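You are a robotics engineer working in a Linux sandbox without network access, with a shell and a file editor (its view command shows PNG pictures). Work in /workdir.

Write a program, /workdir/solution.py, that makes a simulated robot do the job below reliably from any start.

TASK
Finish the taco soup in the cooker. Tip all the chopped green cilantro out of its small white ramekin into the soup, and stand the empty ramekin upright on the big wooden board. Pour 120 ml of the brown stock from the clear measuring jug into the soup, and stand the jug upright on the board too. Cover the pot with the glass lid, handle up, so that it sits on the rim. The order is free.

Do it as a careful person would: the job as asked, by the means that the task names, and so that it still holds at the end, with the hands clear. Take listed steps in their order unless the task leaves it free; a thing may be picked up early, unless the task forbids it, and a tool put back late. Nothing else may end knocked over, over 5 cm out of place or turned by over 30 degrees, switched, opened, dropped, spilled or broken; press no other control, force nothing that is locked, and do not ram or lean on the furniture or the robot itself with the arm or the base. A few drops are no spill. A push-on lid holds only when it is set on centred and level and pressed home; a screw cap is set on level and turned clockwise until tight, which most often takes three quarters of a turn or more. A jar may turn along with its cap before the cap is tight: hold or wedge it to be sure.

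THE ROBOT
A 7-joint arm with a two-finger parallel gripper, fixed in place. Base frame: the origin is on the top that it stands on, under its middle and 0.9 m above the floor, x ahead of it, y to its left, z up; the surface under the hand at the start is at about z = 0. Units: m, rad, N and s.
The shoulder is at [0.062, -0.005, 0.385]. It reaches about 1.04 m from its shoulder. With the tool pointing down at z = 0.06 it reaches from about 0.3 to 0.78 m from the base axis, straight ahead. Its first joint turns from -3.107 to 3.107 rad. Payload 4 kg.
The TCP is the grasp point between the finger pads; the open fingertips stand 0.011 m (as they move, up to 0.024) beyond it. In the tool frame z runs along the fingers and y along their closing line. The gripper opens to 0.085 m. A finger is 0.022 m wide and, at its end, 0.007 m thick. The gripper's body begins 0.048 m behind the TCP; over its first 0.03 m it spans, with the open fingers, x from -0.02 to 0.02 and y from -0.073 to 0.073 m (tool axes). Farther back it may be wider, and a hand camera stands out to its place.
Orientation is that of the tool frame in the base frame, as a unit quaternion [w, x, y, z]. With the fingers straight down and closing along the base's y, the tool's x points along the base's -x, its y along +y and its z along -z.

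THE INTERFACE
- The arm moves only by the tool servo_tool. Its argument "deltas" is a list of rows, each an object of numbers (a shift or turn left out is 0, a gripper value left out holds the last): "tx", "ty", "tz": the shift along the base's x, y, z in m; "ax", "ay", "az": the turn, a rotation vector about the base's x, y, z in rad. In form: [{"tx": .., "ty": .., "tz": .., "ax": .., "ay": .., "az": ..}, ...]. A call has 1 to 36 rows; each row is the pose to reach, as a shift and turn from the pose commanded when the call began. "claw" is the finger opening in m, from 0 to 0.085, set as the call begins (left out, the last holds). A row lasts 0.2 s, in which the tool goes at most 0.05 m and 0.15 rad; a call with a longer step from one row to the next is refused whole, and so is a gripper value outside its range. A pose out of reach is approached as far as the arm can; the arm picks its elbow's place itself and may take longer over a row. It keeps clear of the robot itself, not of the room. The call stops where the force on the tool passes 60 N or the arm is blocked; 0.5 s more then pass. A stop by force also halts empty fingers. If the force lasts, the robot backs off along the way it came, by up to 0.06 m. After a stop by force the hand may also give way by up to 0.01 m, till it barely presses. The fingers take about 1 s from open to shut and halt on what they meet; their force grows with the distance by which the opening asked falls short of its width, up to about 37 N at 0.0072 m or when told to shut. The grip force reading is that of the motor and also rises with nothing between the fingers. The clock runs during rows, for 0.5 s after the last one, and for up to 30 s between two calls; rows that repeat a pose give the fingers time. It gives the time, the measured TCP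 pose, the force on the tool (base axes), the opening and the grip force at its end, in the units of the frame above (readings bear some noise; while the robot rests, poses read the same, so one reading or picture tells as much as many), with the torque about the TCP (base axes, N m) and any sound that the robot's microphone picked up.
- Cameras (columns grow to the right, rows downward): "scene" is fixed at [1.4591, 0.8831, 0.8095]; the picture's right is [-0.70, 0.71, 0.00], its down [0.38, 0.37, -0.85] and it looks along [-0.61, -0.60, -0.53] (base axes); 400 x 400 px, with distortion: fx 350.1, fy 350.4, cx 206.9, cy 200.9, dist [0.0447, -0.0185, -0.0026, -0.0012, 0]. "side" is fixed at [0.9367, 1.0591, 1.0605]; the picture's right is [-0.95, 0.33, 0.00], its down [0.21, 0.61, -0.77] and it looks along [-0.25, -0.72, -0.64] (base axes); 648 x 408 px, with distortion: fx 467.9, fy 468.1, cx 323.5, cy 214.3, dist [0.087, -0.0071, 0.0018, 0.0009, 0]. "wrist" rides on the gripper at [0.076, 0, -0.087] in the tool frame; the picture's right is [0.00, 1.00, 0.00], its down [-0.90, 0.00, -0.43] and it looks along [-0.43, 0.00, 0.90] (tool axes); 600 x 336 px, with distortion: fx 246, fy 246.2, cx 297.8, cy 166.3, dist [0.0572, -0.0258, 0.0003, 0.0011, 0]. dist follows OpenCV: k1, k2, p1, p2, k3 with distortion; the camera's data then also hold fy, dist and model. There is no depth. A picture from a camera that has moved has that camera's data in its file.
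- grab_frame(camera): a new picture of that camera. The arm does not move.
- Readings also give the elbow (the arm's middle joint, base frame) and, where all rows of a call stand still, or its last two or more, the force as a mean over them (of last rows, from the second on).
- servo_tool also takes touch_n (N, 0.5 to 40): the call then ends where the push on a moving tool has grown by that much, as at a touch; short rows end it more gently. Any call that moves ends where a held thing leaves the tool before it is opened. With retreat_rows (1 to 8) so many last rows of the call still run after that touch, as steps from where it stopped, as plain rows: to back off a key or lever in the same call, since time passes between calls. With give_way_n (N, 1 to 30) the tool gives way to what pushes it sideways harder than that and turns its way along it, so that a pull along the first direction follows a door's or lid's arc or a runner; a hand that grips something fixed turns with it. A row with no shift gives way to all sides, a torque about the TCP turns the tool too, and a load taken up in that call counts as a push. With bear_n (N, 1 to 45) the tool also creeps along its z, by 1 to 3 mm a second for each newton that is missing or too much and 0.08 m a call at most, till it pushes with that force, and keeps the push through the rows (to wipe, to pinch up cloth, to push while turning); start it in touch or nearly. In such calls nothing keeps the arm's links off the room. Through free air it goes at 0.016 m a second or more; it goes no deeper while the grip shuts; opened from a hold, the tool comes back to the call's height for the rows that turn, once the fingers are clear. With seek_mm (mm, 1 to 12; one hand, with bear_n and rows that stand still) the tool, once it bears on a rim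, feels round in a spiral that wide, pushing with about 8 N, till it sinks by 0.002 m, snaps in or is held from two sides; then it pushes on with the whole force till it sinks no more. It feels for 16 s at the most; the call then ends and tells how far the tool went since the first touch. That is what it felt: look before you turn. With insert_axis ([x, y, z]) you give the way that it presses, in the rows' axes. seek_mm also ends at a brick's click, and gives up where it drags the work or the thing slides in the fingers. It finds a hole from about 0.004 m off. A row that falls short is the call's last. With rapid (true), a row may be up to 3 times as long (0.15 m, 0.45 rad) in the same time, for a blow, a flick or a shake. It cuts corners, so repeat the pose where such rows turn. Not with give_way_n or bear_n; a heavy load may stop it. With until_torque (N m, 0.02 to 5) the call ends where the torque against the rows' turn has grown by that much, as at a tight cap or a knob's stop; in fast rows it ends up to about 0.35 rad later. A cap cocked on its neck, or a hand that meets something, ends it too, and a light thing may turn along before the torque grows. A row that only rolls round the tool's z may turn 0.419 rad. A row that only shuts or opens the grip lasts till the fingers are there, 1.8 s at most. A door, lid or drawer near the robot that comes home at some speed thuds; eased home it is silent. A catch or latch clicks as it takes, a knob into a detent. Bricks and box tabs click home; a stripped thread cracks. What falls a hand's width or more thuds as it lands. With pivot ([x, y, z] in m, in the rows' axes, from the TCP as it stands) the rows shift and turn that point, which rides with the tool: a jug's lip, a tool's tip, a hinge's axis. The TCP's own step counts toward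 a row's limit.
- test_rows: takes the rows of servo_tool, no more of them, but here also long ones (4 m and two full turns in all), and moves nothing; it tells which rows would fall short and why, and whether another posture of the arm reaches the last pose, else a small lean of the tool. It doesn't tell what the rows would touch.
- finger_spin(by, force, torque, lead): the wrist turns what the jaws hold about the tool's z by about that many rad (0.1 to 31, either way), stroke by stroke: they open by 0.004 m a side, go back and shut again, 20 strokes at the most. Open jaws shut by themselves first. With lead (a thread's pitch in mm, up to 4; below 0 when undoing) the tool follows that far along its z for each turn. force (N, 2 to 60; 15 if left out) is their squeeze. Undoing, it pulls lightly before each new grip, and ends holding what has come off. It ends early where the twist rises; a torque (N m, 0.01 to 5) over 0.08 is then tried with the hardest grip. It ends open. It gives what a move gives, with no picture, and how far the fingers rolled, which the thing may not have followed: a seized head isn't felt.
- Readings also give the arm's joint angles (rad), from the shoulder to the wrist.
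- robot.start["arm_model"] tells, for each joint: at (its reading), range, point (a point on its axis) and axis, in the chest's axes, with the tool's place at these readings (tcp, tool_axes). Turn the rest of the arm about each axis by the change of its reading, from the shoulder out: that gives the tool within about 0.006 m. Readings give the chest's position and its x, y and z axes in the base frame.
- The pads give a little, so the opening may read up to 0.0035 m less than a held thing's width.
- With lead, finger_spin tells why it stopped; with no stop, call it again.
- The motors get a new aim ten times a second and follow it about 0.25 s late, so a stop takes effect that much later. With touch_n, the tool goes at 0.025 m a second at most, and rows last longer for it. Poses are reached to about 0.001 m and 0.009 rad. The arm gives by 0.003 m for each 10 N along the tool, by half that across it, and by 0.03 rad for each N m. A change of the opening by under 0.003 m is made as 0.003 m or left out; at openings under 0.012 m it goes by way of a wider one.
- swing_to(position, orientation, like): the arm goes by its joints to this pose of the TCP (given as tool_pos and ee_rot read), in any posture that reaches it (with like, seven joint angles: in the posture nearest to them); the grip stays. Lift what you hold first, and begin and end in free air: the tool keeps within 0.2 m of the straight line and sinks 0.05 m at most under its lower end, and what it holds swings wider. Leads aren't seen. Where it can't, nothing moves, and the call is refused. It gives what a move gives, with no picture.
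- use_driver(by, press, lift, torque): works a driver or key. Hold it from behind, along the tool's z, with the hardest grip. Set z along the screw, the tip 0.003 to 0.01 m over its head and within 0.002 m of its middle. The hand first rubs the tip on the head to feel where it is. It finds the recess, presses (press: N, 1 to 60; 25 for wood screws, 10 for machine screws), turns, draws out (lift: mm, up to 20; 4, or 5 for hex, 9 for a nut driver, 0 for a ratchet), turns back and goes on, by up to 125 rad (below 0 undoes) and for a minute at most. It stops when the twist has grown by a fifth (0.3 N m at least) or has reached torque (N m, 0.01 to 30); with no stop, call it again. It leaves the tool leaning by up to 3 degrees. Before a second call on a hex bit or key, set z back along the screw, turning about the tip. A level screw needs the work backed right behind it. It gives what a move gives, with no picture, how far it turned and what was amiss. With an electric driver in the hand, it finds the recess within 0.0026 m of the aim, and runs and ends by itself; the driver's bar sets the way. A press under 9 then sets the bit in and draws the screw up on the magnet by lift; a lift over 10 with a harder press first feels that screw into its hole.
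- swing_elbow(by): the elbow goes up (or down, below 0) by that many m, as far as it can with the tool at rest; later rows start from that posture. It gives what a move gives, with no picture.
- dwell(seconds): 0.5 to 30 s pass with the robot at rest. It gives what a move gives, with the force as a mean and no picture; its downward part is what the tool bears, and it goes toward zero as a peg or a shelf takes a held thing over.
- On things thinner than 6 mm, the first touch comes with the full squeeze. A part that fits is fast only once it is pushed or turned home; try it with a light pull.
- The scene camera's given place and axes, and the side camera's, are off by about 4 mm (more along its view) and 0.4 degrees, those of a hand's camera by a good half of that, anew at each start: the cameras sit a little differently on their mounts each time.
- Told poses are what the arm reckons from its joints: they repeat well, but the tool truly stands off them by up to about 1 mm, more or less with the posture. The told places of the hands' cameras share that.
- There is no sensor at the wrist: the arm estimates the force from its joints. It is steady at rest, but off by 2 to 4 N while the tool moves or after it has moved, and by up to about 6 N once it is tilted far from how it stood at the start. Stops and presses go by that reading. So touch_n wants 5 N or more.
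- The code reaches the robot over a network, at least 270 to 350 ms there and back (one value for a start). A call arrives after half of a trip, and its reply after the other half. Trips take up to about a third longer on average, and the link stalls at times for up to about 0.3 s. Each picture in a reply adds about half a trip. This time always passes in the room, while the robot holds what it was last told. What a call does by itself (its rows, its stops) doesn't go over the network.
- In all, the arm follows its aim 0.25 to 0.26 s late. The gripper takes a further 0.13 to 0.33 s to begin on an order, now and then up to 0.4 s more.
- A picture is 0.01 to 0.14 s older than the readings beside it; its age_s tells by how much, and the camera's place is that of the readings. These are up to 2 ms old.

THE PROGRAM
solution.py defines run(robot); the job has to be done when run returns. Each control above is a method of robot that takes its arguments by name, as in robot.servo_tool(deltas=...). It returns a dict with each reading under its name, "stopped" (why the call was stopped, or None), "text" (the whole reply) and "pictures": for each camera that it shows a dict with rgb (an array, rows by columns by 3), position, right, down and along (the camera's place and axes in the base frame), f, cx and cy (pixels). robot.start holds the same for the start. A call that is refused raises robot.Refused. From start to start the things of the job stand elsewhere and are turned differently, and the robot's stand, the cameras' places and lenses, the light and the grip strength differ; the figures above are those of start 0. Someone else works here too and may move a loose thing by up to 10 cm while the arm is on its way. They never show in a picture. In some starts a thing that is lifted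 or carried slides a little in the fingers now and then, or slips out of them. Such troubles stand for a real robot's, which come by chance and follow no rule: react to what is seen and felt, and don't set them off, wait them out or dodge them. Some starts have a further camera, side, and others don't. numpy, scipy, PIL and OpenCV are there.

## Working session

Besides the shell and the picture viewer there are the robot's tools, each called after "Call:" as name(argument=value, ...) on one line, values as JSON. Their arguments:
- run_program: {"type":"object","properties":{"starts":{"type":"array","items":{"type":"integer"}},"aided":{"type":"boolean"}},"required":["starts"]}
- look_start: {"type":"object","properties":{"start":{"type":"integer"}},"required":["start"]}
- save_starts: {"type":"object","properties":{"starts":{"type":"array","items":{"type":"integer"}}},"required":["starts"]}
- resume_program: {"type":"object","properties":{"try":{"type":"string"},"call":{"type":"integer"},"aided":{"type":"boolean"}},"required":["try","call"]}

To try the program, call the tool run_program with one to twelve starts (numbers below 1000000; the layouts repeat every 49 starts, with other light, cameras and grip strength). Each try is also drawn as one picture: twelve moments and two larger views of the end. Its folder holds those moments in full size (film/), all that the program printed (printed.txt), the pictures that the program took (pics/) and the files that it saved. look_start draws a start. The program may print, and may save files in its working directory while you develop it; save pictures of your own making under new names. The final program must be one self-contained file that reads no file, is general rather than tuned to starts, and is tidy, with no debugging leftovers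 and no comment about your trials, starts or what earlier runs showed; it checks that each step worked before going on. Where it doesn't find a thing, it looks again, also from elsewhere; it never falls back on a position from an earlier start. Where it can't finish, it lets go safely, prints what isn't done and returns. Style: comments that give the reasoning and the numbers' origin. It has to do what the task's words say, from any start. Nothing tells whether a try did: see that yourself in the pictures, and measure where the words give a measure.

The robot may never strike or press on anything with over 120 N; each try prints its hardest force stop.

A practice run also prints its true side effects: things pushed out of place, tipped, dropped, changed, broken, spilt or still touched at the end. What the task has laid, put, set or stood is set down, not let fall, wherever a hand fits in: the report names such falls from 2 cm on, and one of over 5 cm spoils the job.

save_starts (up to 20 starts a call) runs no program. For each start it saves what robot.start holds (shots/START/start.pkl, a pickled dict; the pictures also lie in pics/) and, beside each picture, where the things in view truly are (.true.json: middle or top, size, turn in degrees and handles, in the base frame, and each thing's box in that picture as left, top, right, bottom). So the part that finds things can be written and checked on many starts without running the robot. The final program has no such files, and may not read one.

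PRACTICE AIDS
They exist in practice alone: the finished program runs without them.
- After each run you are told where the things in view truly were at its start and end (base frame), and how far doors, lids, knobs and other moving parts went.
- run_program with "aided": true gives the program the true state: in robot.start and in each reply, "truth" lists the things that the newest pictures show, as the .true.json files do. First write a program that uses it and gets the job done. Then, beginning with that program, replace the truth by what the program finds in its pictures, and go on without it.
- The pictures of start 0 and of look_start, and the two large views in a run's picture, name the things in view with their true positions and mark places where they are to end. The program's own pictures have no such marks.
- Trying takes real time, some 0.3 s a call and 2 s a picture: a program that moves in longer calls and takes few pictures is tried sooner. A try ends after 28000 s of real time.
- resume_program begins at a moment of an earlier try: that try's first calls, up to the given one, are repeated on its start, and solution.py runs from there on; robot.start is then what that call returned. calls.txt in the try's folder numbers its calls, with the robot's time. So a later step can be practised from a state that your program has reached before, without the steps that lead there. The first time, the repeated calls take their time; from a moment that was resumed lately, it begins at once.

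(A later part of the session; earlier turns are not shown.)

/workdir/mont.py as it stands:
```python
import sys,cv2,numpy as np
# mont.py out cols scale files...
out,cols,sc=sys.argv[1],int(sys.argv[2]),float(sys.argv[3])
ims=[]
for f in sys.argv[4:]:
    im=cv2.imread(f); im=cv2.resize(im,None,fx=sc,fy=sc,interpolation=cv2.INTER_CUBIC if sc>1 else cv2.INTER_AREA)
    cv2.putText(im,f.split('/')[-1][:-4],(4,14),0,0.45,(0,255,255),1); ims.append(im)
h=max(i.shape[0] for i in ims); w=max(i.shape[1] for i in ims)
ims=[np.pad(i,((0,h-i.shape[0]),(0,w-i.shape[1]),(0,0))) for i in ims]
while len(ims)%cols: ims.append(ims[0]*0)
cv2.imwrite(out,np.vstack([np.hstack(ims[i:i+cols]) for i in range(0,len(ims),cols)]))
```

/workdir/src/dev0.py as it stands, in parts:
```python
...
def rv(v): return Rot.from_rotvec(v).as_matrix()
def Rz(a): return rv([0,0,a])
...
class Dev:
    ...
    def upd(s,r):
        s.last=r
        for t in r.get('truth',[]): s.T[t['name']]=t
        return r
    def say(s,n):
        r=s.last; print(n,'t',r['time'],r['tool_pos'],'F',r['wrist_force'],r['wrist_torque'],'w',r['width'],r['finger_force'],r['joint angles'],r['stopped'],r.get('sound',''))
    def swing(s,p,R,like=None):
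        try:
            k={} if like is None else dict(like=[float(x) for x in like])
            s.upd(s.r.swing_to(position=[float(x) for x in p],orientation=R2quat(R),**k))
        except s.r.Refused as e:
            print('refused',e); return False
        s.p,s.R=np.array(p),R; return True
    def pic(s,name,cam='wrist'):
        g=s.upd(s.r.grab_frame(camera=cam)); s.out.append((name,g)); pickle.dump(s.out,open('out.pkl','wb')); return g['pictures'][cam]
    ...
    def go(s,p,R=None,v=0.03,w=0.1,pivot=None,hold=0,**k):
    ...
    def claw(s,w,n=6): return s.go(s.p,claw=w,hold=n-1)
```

Call:
run_program(starts=[21], aided=true)

```text
start 21: the program ran to its end; ended at 75 s after 30 calls; force stops 0; side effects: none; picture: runs/005_start21/film.png
truly, at the start (base frame, m): cilantro ramekin middle [0.759, 0.243, 0.023], turned -93.0 degrees; cooker pot middle [0.6, 0.5, 0.14], turned 0.0 degrees; wooden board middle [0.123, 0.393, 0.016], turned 3.0 degrees; measuring jug middle [0.398, -0.03, 0.073], turned 43.0 degrees; glass lid middle [0.782, -0.041, 0.04], turned 176.0 degrees; cooker pot rim top [0.6, 0.5, 0.193], turned 0.0 degrees; cooker dial middle [0.567, 0.319, 0.082], turned to 180.0 degrees (shut 0.0, open 180.0)
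truly, at the end (base frame, m): cilantro ramekin middle [0.759, 0.243, 0.023], turned -93.0 degrees; cooker pot middle [0.6, 0.5, 0.14], turned 0.0 degrees; wooden board middle [0.123, 0.393, 0.016], turned 3.0 degrees; measuring jug middle [0.377, -0.041, 0.073], turned 51.0 degrees; glass lid middle [0.782, -0.041, 0.04], turned 176.0 degrees; cooker pot rim top [0.6, 0.5, 0.193], turned 0.0 degrees; pepper scrap middle [0.787, 0.168, 0.002], turned 80.0 degrees
truly, parts that move: cooker dial turns from 0 (shut) to 180 (open) degrees: 180 at the start, 180 to 180 on the way, 180 at the end; cilantro stem tip turns from -100 (shut) to 100 (open) degrees: -0.9 at the start, -0.9 to -0.9 on the way, -0.9 at the end; cilantro stem turns from -100 (shut) to 100 (open) degrees: -2 at the start, -2 to -2 on the way, -2 at the end; cilantro stem tip turns from -100 (shut) to 100 (open) degrees: -0.9 at the start, -0.9 to -0.9 on the way, -0.9 at the end; cilantro stem tip turns from -100 (shut) to 100 (open) degrees: -0.3 at the start, -0.3 to -0.3 on the way, -0.3 at the end; thermometer needle turns from -115 (shut) to 115 (open) degrees: -0.1 at the start, -0.4 to -0.1 on the way, -0.4 at the end
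refused it found no way there; nothing moved
refused it found no way there; nothing moved
```

```bash
cd /workdir; python3 - <<'E'
import pickle,cv2
o=pickle.load(open('runs/005_start21/out.pkl','rb'))
for i,(n,g) in enumerate(o):
    T={t['name']:t for t in g['truth']}
    j=T.get('measuring jug',{})
    print(i,n,g['time'],g['tool_pos'],j.get('centre'),j.get('yaw'),g['pictures']['wrist']['age_s'])
    cv2.imwrite(f'v/p{i}.png',g['pictures']['wrist']['rgb'][:,:,::-1])
E
python3 mont.py v/a.png 2 1.4 v/p{0,1,2,3,4,5}.png
```

```text
Traceback (most recent call last):
  File "<stdin>", line 6, in <module>
KeyError: 'time'
[ WARN:0@0.006] global loadsave.cpp:275 findDecoder imread_('v/p0.png'): can't open/read file: check file path/integrity
Traceback (most recent call last):
  File "/workdir/mont.py", line 6, in <module>
    im=cv2.imread(f); im=cv2.resize(im,None,fx=sc,fy=sc,interpolation=cv2.INTER_CUBIC if sc>1 else cv2.INTER_AREA)
                         ~~~~~~~~~~^^^^^^^^^^^^^^^^^^^^^^^^^^^^^^^^^^^^^^^^^^^^^^^^^^^^^^^^^^^^^^^^^^^^^^^^^^^^^^^
cv2.error: OpenCV(4.12.0) /io/opencv/modules/imgproc/src/resize.cpp:4208: error: (-215:Assertion failed) !ssize.empty() in function 'resize'
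```

View /workdir/v/a.png

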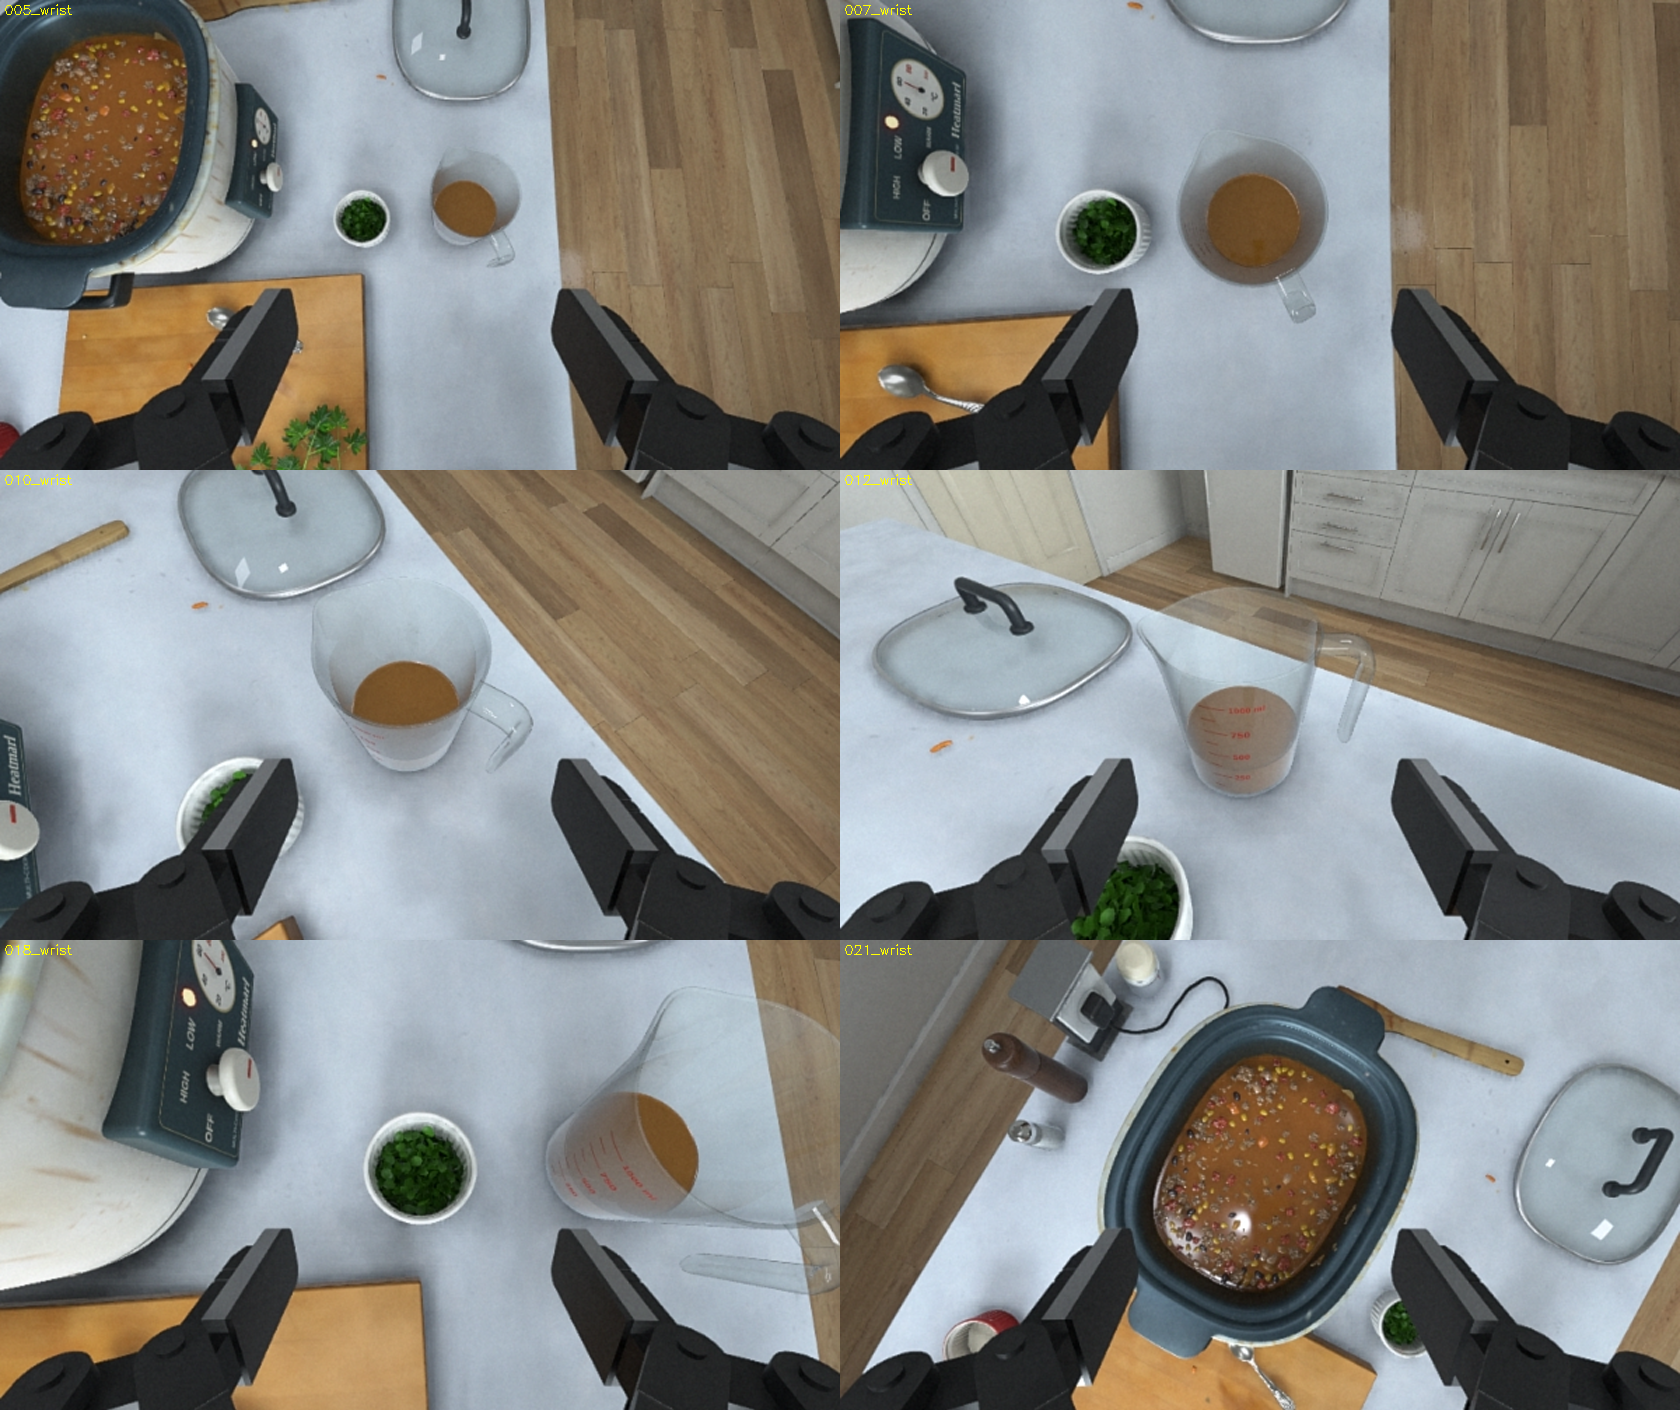

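```bash
cd /workdir; cat > dump.py <<'E'
import pickle,cv2,sys
o=pickle.load(open(sys.argv[1]+'/out.pkl','rb'))
for i,(n,g) in enumerate(o):
    T={t['name']:t for t in g.get('truth',[])}
    j=T.get(sys.argv[2] if len(sys.argv)>2 else 'measuring jug',{})
    p=list(g['pictures'].values())[0]
    print(i,n,p['position'],j.get('centre'),j.get('yaw'),j.get('tilt'))
    cv2.imwrite(f'v/p{i}.png',p['rgb'][:,:,::-1])
E
python3 dump.py runs/005_start21; python3 mont.py v/a.png 2 1.3 v/p{0,1,2,3,4,5}.png
```

```text
0 jug [ 0.2475 -0.1158  0.2798] [0.377, -0.041, 0.073] 51.0 0
1 jug [ 0.2561 -0.1995  0.2277] [0.377, -0.041, 0.073] 51.0 0
2 jug [ 0.2705 -0.1818  0.2082] [0.377, -0.041, 0.073] 51.0 0
3 jug [ 0.3832 -0.0297  0.4727] [0.377, -0.041, 0.073] 51.0 0
4 ram [0.7505 0.2431 0.2725] [0.377, -0.041, 0.073] 51.0 0
5 ram [0.635  0.1723 0.2278] [0.377, -0.041, 0.073] 51.0 0
6 ram [0.7455 0.2438 0.4225] [0.377, -0.041, 0.073] 51.0 0
7 pot [0.5915 0.4918 0.5423] [0.377, -0.041, 0.073] 51.0 0
8 pot [0.4359 0.4402 0.4955] [0.377, -0.041, 0.073] 51.0 0
9 pot [0.5405 0.3364 0.4956] [0.377, -0.041, 0.073] 51.0 0
10 lid [ 0.6616 -0.0403  0.3684] [0.377, -0.041, 0.073] 51.0 0
11 lid [0.5822 0.0323 0.2522] [0.377, -0.041, 0.073] 51.0 0
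12 lid [ 0.582  -0.113   0.2514] [0.377, -0.041, 0.073] 51.0 0
13 lid [ 0.7721 -0.04    0.3392] [0.377, -0.041, 0.073] 51.0 0
```

View /workdir/v/a.png

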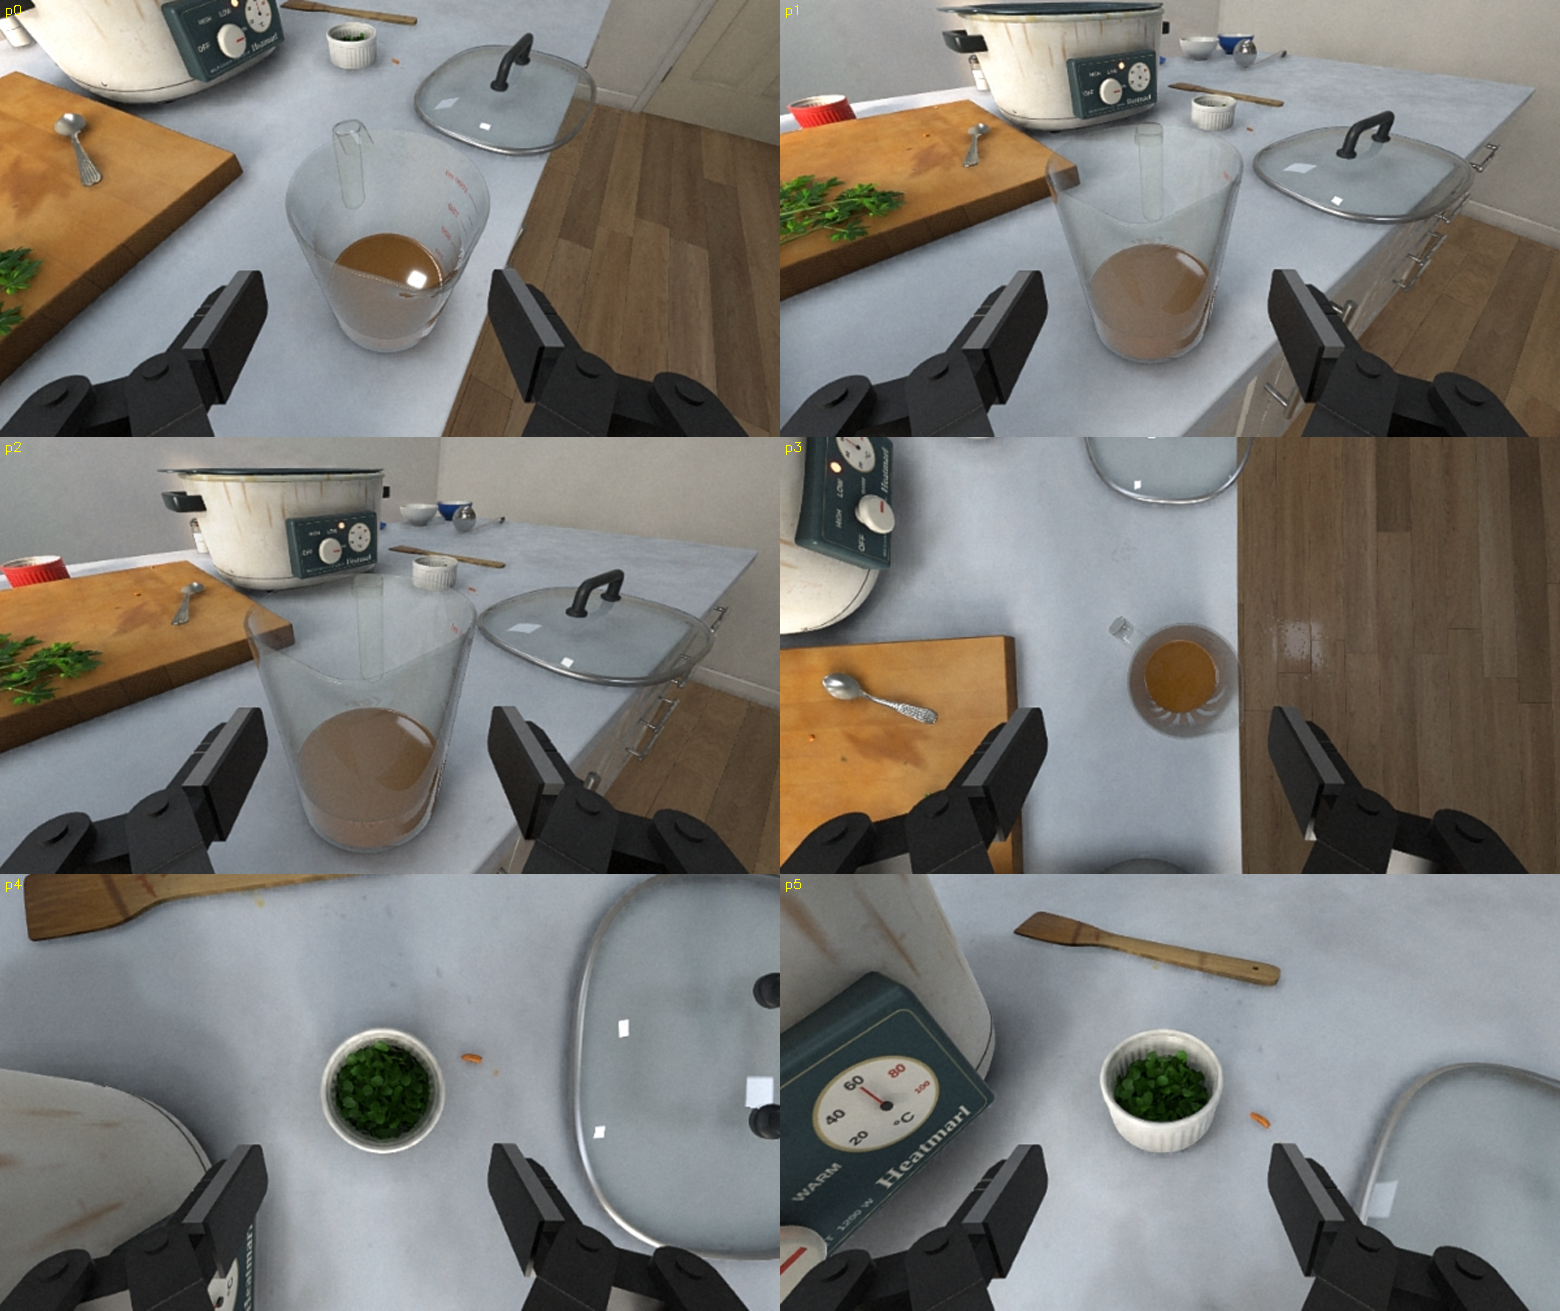

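```bash
cd /workdir; python3 mont.py v/a.png 2 1.3 v/p{7,8,9,11,12,13}.png
```

```text
(no output)
```

View /workdir/v/a.png

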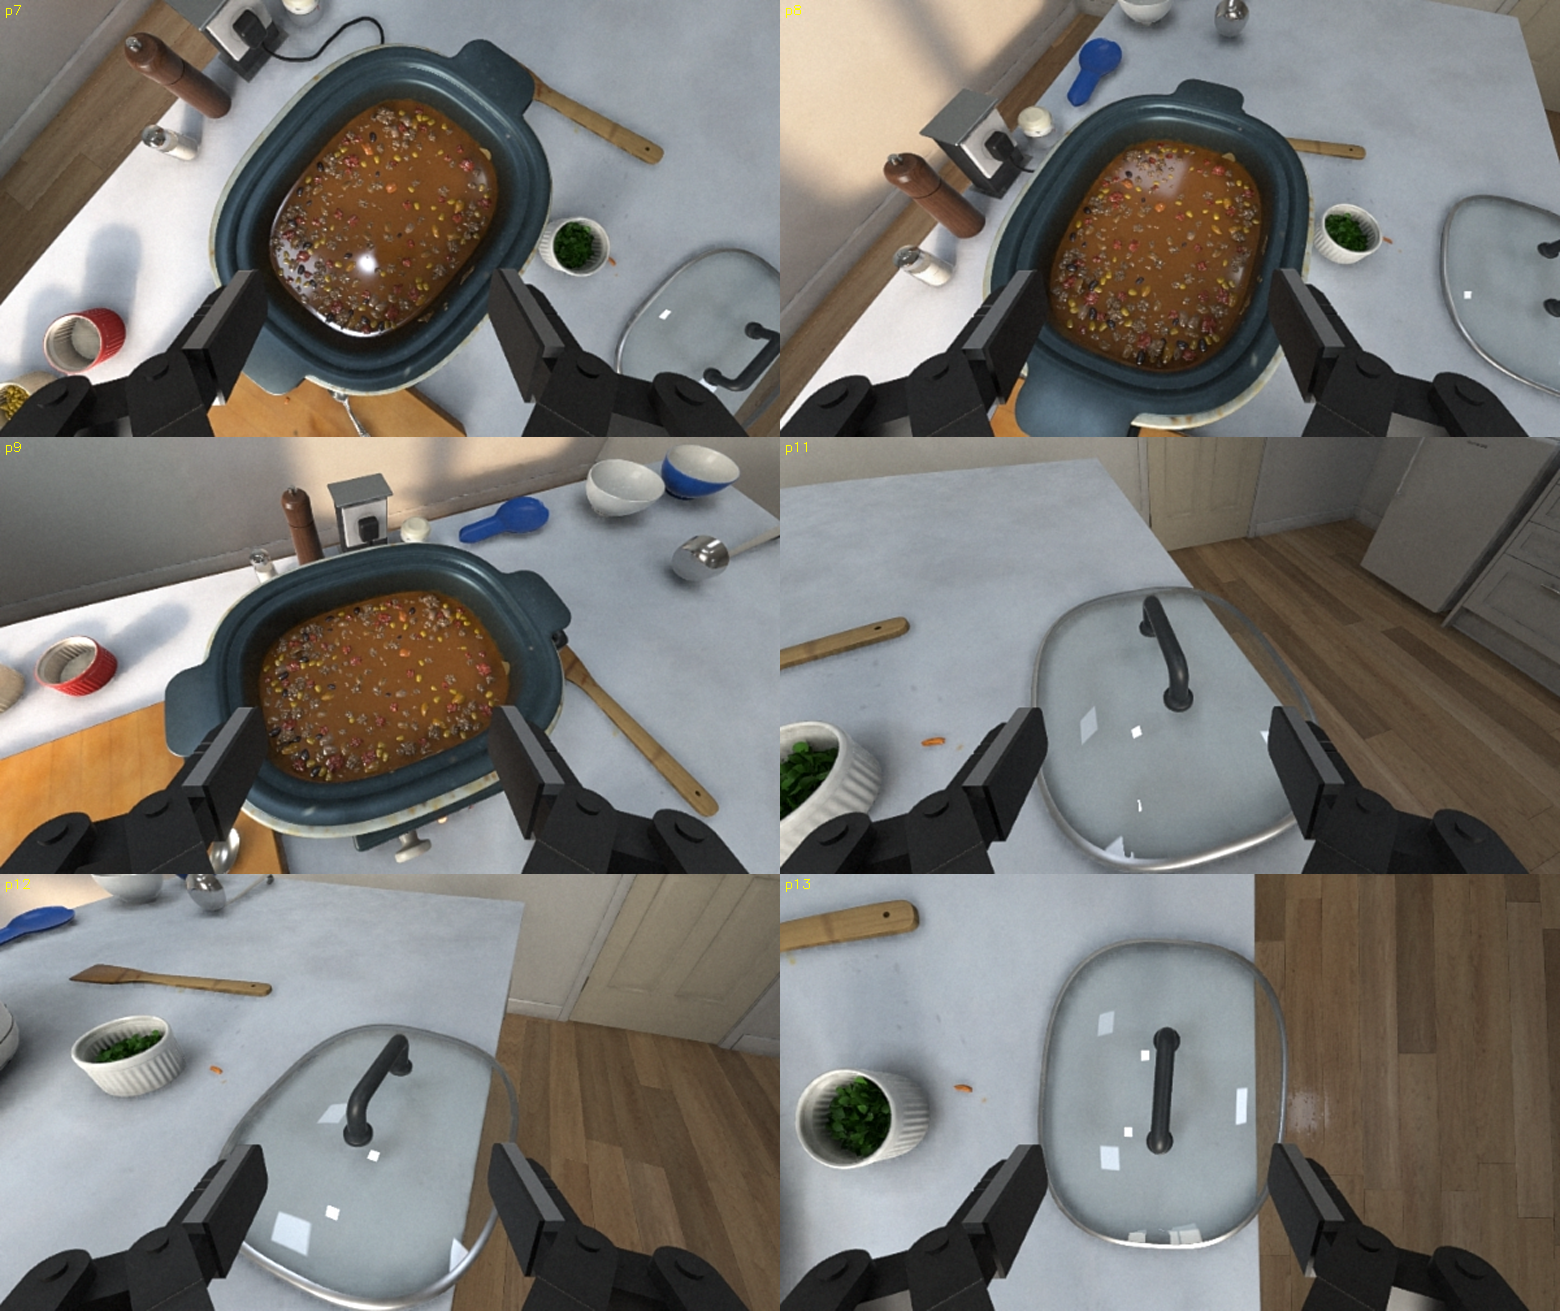

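```bash
cd /workdir; cat > cam.py <<'E'
import numpy as np,cv2,pickle,json
np.set_printoptions(precision=4,suppress=True,linewidth=160)
class Cam:
    def __init__(s,p):
        s.rgb=p['rgb']; s.o=np.array(p['position'],float); R=np.array([p['right'],p['down'],p['along']],float)
        u,_,v=np.linalg.svd(R); s.R=u@v; s.f=np.array([p['f'],p.get('fy',p['f'])]); s.c=np.array([p['cx'],p['cy']]); s.d=np.array(p.get('dist',[0]*5),float)
        s.K=np.array([[s.f[0],0,s.c[0]],[0,s.f[1],s.c[1]],[0,0,1]])
    def proj(s,P):
        q=(np.asarray(P,float)-s.o)@s.R.T; z=np.maximum(q[...,2],1e-3); x=np.clip(q[...,0]/z,-1.6,1.6); y=np.clip(q[...,1]/z,-1.6,1.6); r=x*x+y*y; k1,k2,p1,p2,k3=s.d
        g=1+k1*r+k2*r*r
        return np.stack([(x*g+2*p1*x*y+p2*(r+2*x*x))*s.f[0]+s.c[0],(y*g+p1*(r+2*y*y)+2*p2*x*y)*s.f[1]+s.c[1]],-1)
    def ray(s,uv):
        n=cv2.undistortPoints(np.array(uv,float).reshape(-1,1,2),s.K,s.d).reshape(-1,2)
        return np.c_[n,np.ones(len(n))]@s.R
    def onz(s,uv,z):
        d=s.ray(uv); return s.o+d*((z-s.o[2])/d[:,2])[:,None]
    def plane(s,o,a,b,ra,rb,res,grid=0.01):
        A,B=np.meshgrid(np.arange(ra[0],ra[1],res),np.arange(rb[1],rb[0],-res))
        uv=s.proj(np.array(o)+A[...,None]*np.array(a)+B[...,None]*np.array(b)).astype(np.float32)
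        im=cv2.remap(s.rgb[:,:,::-1].copy(),uv[...,0],uv[...,1],cv2.INTER_CUBIC)
        if grid:
            ov=im.copy()
            for x in np.arange(np.ceil(ra[0]/grid)*grid,ra[1],grid):
                u=int(round((x-ra[0])/res)); cv2.line(ov,(u,0),(u,9999),(255,255,0),1); cv2.putText(im,f'{x*1000:.0f}',(u-8,10),0,0.3,(0,0,255),1)
            for y in np.arange(np.ceil(rb[0]/grid)*grid,rb[1],grid):
                u=int(round((rb[1]-y)/res)); cv2.line(ov,(0,u),(9999,u),(255,255,0),1); cv2.putText(im,f'{y*1000:.0f}',(0,u+3),0,0.3,(0,0,255),1)
            im=cv2.addWeighted(im,0.8,ov,0.2,0)
        return im
def load(run): return [(n,Cam(list(g['pictures'].values())[0]),{t['name']:t for t in g.get('truth',[])}) for n,g in pickle.load(open(run+'/out.pkl','rb'))]
def fromfile(f):
    p=json.load(open(f+'.json')); p['rgb']=cv2.imread(f+'.png')[:,:,::-1].copy(); return Cam(p)
def tri(cams,uvs):
    A=0;b=0
    for c,uv in zip(cams,uvs):
        d=c.ray(uv)[0]; d/=np.linalg.norm(d); M=np.eye(3)-np.outer(d,d); A=A+M; b=b+M@c.o
    P=np.linalg.solve(A,b); return P,[np.round(c.proj(P)-uv,1) for c,uv in zip(cams,uvs)]
E
python3 - <<'E'
from cam import *
o=load('runs/005_start21')
a=o[7][1].plane([0.6,0.5,0.2],[1,0,0],[0,1,0],(-.24,.24),(-.17,.17),0.0006,0.02)
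c=np.radians(176)
b=o[13][1].plane([0.782,-0.041,0.004],[np.cos(c),np.sin(c),0],[-np.sin(c),np.cos(c),0],(-.24,.24),(-.17,.17),0.0006,0.02)
c4=fromfile('runs/004_start9/pics/012_wrist'); y=np.radians(-153)
d=c4.plane([0.512,0.018,0],[np.cos(y),np.sin(y),0],[0,0,1],(-.11,.13),(-.01,.16),0.0003,0.01)
e=o[12][1].plane([0.782,-0.041,0],[np.cos(c),np.sin(c),0],[0,0,1],(-.12,.12),(-.04,.13),0.0003,0.01)
h=min(x.shape[0] for x in (a,b,d,e))
cv2.imwrite('v/a.png',np.vstack([np.hstack([a[:h,:800],b[:h,:800]]),np.hstack([d[:h,:800],e[:h,:800]])]))
E
```

```text
(no output)
```

View /workdir/v/a.png

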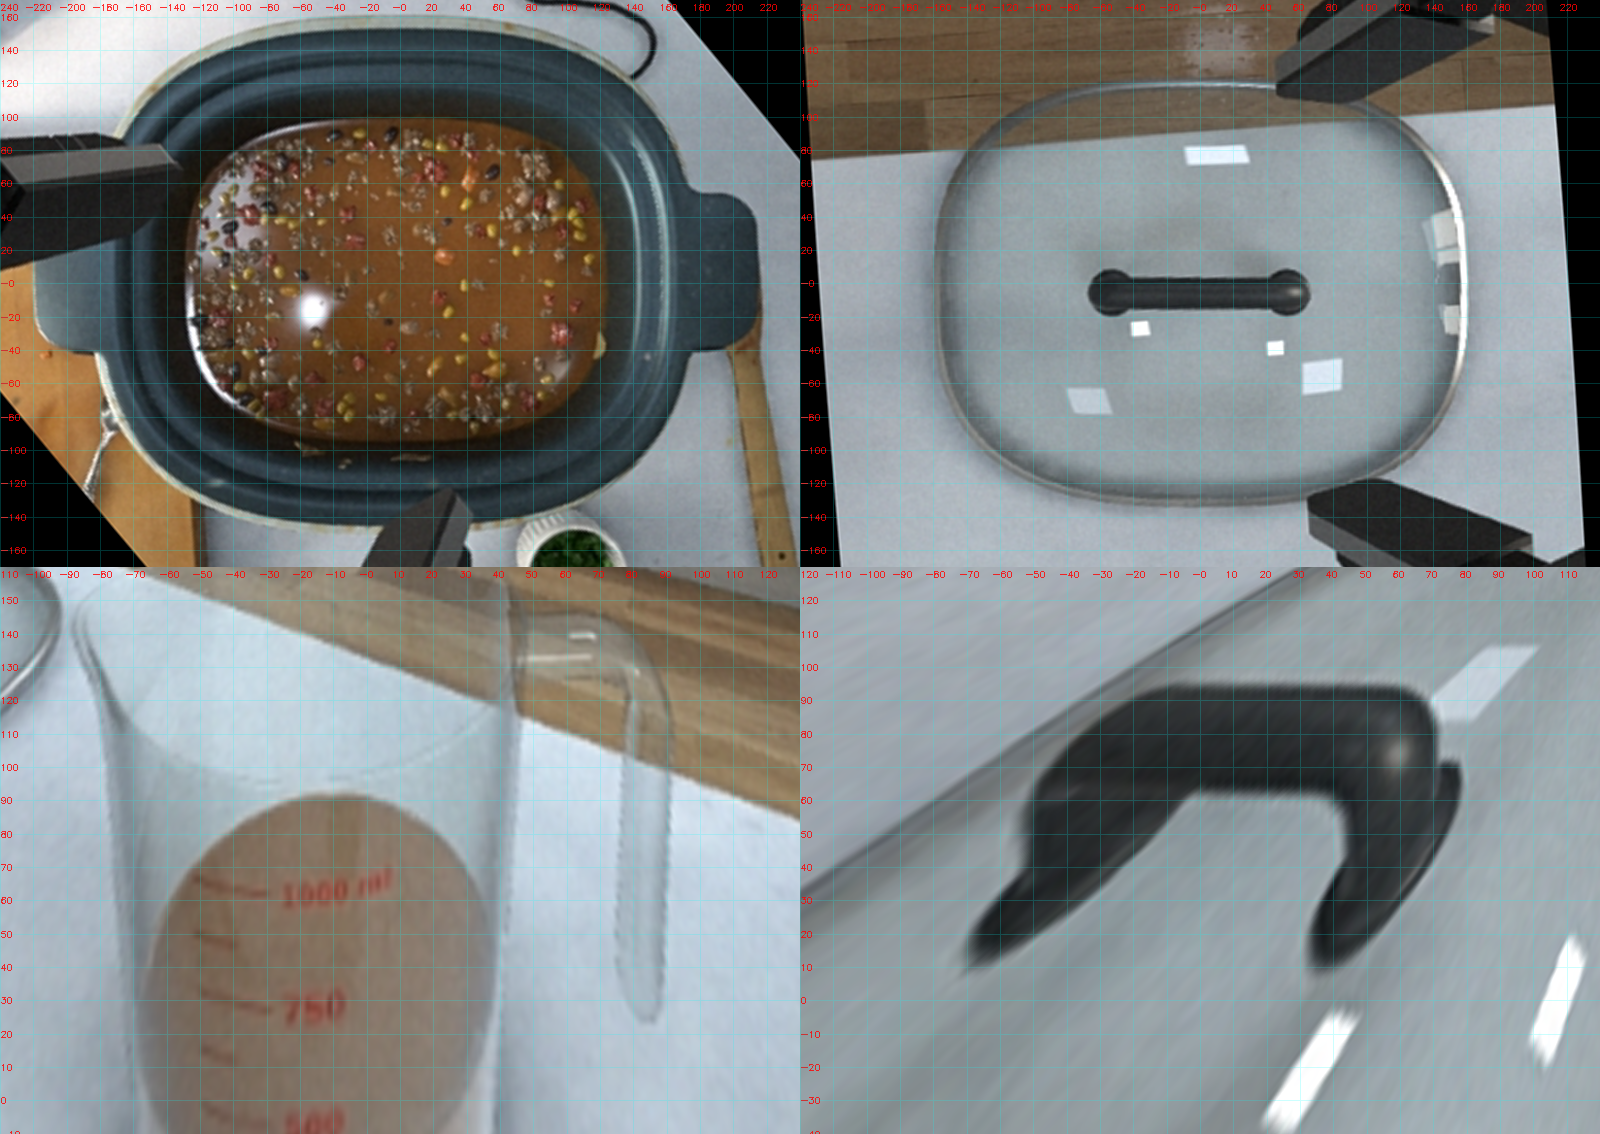

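```bash
cd /workdir
cat > src/t2.py <<'E'
def grasp_R(closing,lean,toward):
    # tool z down, leaning by lean toward horizontal dir; y along closing
    z=np.array([0,0,-1.])*np.cos(lean)+np.array(toward)*np.sin(lean); y=np.array(closing); x=np.cross(y,z)
    return np.c_[x,y,z]
def run(robot):
    d=Dev(robot); T=d.T
    j=T['measuring jug']; a=np.radians(j['yaw']); h=np.array([np.cos(a),np.sin(a),0]); s=-h; side=np.cross([0,0,1],s)
    c=np.array([*j['centre'][:2],0])-0.0155*h
    R=grasp_R(-side,0,s); g=c-side*0.058+[0,0,0.125]
    print(R)
    d.swing(g+[0,0,0.15],R,like=[0,0.3,0,1.7,0,1.1,0]); d.say('pre'); d.pic('pre')
    d.go(g+[0,0,0.05],claw=0.04); d.pic('pre2'); d.go(g,v=0.01); d.say('at'); d.pic('at')
    d.claw(0.0); d.say('shut'); d.pic('shut')
    d.go(g+[0,0,0.03],v=0.005); d.say('lift'); d.pic('lift')
    d.go(g+[0,0,0.25],v=0.02); d.say('lift'); d.pic('lift')
    pv=R.T@(c+s*0.07+[0,0,0.145]-g)
    pot=np.array([0.6,0.5,0.0])
    R1=Rz(np.radians(20))@R; s1=Rz(np.radians(20))@s
    lip=pot+[0,0,0.39]
    d.go(lip-R1@pv,R1,v=0.02); d.say('over'); d.pic('over')
    ax=np.cross([0,0,1],s1)
    for th,z in [(30,0.36),(50,0.32),(56,0.3),(60,0.3),(64,0.3),(68,0.3),(72,0.3),(40,0.34),(0,0.39)]:
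        Rt=rv(ax*np.radians(th))@R1
        d.go(pot+[0,0,z]-Rt@pv,Rt,w=0.04,pivot=pv); d.pic(f't{th}'); d.upd(robot.dwell(seconds=2)); d.say(f't{th}'); d.pic(f't{th}side','side'); print(d.T['measuring jug'])
    d.go(g+[0,0,0.25],R,v=0.02); d.pic('back')
    d.go(g+[0,0,0.03],v=0.02); d.say('low');d.pic('low')
    d.go(g,v=0.005); d.claw(0.04); d.pic('open'); d.go(g+[0,0,0.15]); d.pic('end')
E
cat src/dev0.py src/t2.py > solution.py
```

```text
(no output)
```

Call:
run_program(starts=[9], aided=true)

```text
start 9: the program ran to its end; ended at 95 s after 59 calls; force stops 0; side effects: jug tipped; spilled 286 ml or g; something was spilt; picture: runs/006_start9/film.png
truly, at the start (base frame, m): cilantro ramekin middle [0.514, 0.19, 0.023], turned -107.0 degrees; cooker pot middle [0.6, 0.5, 0.14], turned 0.0 degrees; wooden board middle [0.123, 0.393, 0.016], turned 3.0 degrees; measuring jug middle [0.512, 0.018, 0.073], turned -153.0 degrees; glass lid middle [0.9, 0.02, 0.04], turned 0.0 degrees; cooker pot rim top [0.6, 0.5, 0.193], turned 0.0 degrees
truly, at the end (base frame, m): cilantro ramekin middle [0.514, 0.19, 0.023], turned -107.0 degrees; cooker pot middle [0.6, 0.5, 0.14], turned 0.0 degrees; wooden board middle [0.123, 0.393, 0.016], turned 3.0 degrees; measuring jug middle [0.504, -0.054, 0.048], turned -51.0 degrees; glass lid middle [0.9, 0.02, 0.04], turned 0.0 degrees; cooker pot rim top [0.6, 0.5, 0.193], turned 0.0 degrees; cooker dial middle [0.567, 0.319, 0.082], turned to 180.0 degrees (shut 0.0, open 180.0)
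truly, parts that move: cooker dial turns from 0 (shut) to 180 (open) degrees: 180 at the start, 180 to 180 on the way, 180 at the end; thermometer needle turns from -115 (shut) to 115 (open) degrees: -1.5 at the start, -1.5 to -1.5 on the way, -1.5 at the end
t_top_z': [0.235, 0.389], 'handles': [[0.488, 0.376, 0.32]]}
t56 t 42.0 [0.5929, 0.4078, 0.3681] F [-0.4, -1.3, -3.3] [0.1, -0.32, -0.13] w 0.0051 23.8 [0.649, 1.154, -0.279, 0.026, 0.278, 1.97, 0.164] None 
{'name': 'measuring jug', 'centre': [0.544, 0.433, 0.312], 'size': [0.173, 0.12, 0.145], 'yaw': -134.0, 'tilt': 4, 'foot_top_z': [0.234, 0.389], 'handles': [[0.487, 0.376, 0.319]]}
t60 t 47.1 [0.5931, 0.4074, 0.3678] F [-0.4, -1.3, -3.1] [0.11, -0.31, -0.13] w 0.0051 23.2 [0.649, 1.155, -0.279, 0.024, 0.278, 1.974, 0.166] None 
{'name': 'measuring jug', 'centre': [0.544, 0.433, 0.311], 'size': [0.173, 0.12, 0.145], 'yaw': -134.0, 'tilt': 4, 'foot_top_z': [0.234, 0.389], 'handles': [[0.488, 0.376, 0.319]]}
t64 t 52.1 [0.5923, 0.4078, 0.3678] F [0.4, -1.7, -2.9] [0.22, -0.22, -0.1] w 0.0051 24.1 [0.649, 1.154, -0.281, 0.031, 0.278, 1.97, 0.164] None 
{'name': 'measuring jug', 'centre': [0.543, 0.433, 0.311], 'size': [0.173, 0.12, 0.145], 'yaw': -134.0, 'tilt': 4, 'foot_top_z': [0.234, 0.389], 'handles': [[0.487, 0.376, 0.319]]}
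t68 t 56.9 [0.5919, 0.4069, 0.3676] F [0.3, -1.3, -3.2] [0.16, -0.27, -0.12] w 0.0051 23.2 [0.654, 1.157, -0.274, 0.021, 0.283, 1.979, 0.166] None 
{'name': 'measuring jug', 'centre': [0.543, 0.432, 0.311], 'size': [0.173, 0.12, 0.145], 'yaw': -134.0, 'tilt': 5, 'foot_top_z': [0.232, 0.389], 'handles': [[0.487, 0.375, 0.319]]}
t72 t 61.6 [0.591, 0.407, 0.3673] F [0.3, -1.1, -3.1] [0.13, -0.28, -0.11] w 0.0051 23.2 [0.654, 1.159, -0.274, 0.021, 0.283, 1.981, 0.164] None 
{'name': 'measuring jug', 'centre': [0.542, 0.432, 0.31], 'size': [0.173, 0.12, 0.145], 'yaw': -134.0, 'tilt': 5, 'foot_top_z': [0.232, 0.389], 'handles': [[0.486, 0.375, 0.319]]}
t40 t 69.1 [0.5731, 0.387, 0.3764] F [1.2, 0.2, -4.9] [-0.33, 0.0, -0.08] w 0.0051 23.0 [0.391, 0.506, -0.318, 1.454, 0.098, 0.675, 0.127] None 
{'name': 'measuring jug', 'centre': [0.545, 0.435, 0.32], 'size': [0.173, 0.12, 0.145], 'yaw': -134.0, 'tilt': 31, 'foot_top_z': [0.21, 0.43], 'handles': [[0.494, 0.384, 0.285]]}
t0 t 77.3 [0.5707, 0.3846, 0.3765] F [1.8, -1.0, -2.7] [-0.4, 0.19, 0.01] w 0.0051 23.4 [0.026, 0.607, -0.656, 2.114, 0.143, -0.651, 0.298] None 
{'name': 'measuring jug', 'centre': [0.564, 0.456, 0.343], 'size': [0.173, 0.12, 0.145], 'yaw': -136.0, 'tilt': 70, 'foot_top_z': [0.237, 0.45], 'handles': [[0.539, 0.432, 0.27]]}
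low t 86.6 [0.5275, -0.0508, 0.1611] F [0.8, 1.9, -2.9] [-0.43, 0.16, -0.31] w 0.0051 23.5 [-1.031, 1.208, -0.377, 2.33, 1.075, -1.028, 0.511] None
```

```bash
cd /workdir; cut -c1-190 runs/006_start9/printed.txt | head -16; python3 dump.py runs/006_start9 >/dev/null;  python3 mont.py v/a.png 3 0.85 v/p{1,2,3,5,6,7,8,9,10}.png
```

```text
[[ 0.891  0.454  0.   ]
 [ 0.454 -0.891  0.   ]
 [ 0.    -0.    -1.   ]]
pre t 7.5 [0.5519, -0.0268, 0.2747] F [0.2, -1.2, 3.0] [0.18, -0.08, -0.08] w 0.085 0.0 [-0.239, 0.578, -0.291, 1.538, 0.183, 1.056, 0.37] None 
at t 12.3 [0.5517, -0.026, 0.1246] F [-2.0, -0.8, 1.8] [0.19, -0.28, -0.07] w 0.0398 0.1 [-0.192, 0.806, -0.218, 1.679, 0.253, 0.686, 0.311] None 
shut t 15.5 [0.5514, -0.0258, 0.1255] F [-2.7, 0.2, 2.9] [0.79, 0.12, -0.06] w 0.0062 24.6 [-0.213, 0.812, -0.236, 1.669, 0.241, 0.702, 0.332] None 
lift t 17.9 [0.5524, -0.0268, 0.1549] F [-0.7, -0.3, -4.3] [-0.08, -0.22, -0.26] w 0.0051 23.5 [-0.202, 0.75, -0.234, 1.669, 0.239, 0.747, 0.323] None 
lift t 21.4 [0.552, -0.0268, 0.375] F [-1.5, -1.3, -3.6] [0.03, -0.37, -0.24] w 0.0051 23.9 [-0.251, 0.485, -0.318, 1.349, 0.152, 1.33, 0.4] None 
over t 27.4 [0.5953, 0.4092, 0.3705] F [-0.2, -1.8, -3.0] [0.21, -0.21, -0.21] w 0.0051 23.4 [0.639, 1.124, -0.297, 0.093, 0.284, 1.925, 0.154] None 
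t30 t 32.2 [0.594, 0.4085, 0.3696] F [0.5, -0.6, -3.2] [-0.01, -0.07, -0.08] w 0.0051 24.1 [0.649, 1.155, -0.286, 0.021, 0.286, 1.97, 0.166] None 
{'name': 'measuring jug', 'centre': [0.545, 0.434, 0.313], 'size': [0.173, 0.12, 0.145], 'yaw': -134.0, 'tilt': 4, 'foot_top_z': [0.236, 0.39], 'handles': [[0.489, 0.377, 0.32]]}
t50 t 37.2 [0.5934, 0.4083, 0.369] F [-0.6, -1.7, -2.7] [0.15, -0.23, -0.15] w 0.0051 23.9 [0.649, 1.154, -0.279, 0.028, 0.279, 1.969, 0.164] None 
{'name': 'measuring jug', 'centre': [0.544, 0.434, 0.312], 'size': [0.173, 0.12, 0.145], 'yaw': -134.0, 'tilt': 4, 'foot_top_z': [0.235, 0.389], 'handles': [[0.488, 0.376, 0.32]]}
t56 t 42.0 [0.5929, 0.4078, 0.3681] F [-0.4, -1.3, -3.3] [0.1, -0.32, -0.13] w 0.0051 23.8 [0.649, 1.154, -0.279, 0.026, 0.278, 1.97, 0.164] None 
{'name': 'measuring jug', 'centre': [0.544, 0.433, 0.312], 'size': [0.173, 0.12, 0.145], 'yaw': -134.0, 'tilt': 4, 'foot_top_z': [0.234, 0.389], 'handles': [[0.487, 0.376, 0.319]]}
t60 t 47.1 [0.5931, 0.4074, 0.3678] F [-0.4, -1.3, -3.1] [0.11, -0.31, -0.13] w 0.0051 23.2 [0.649, 1.155, -0.279, 0.024, 0.278, 1.974, 0.166] None 
```

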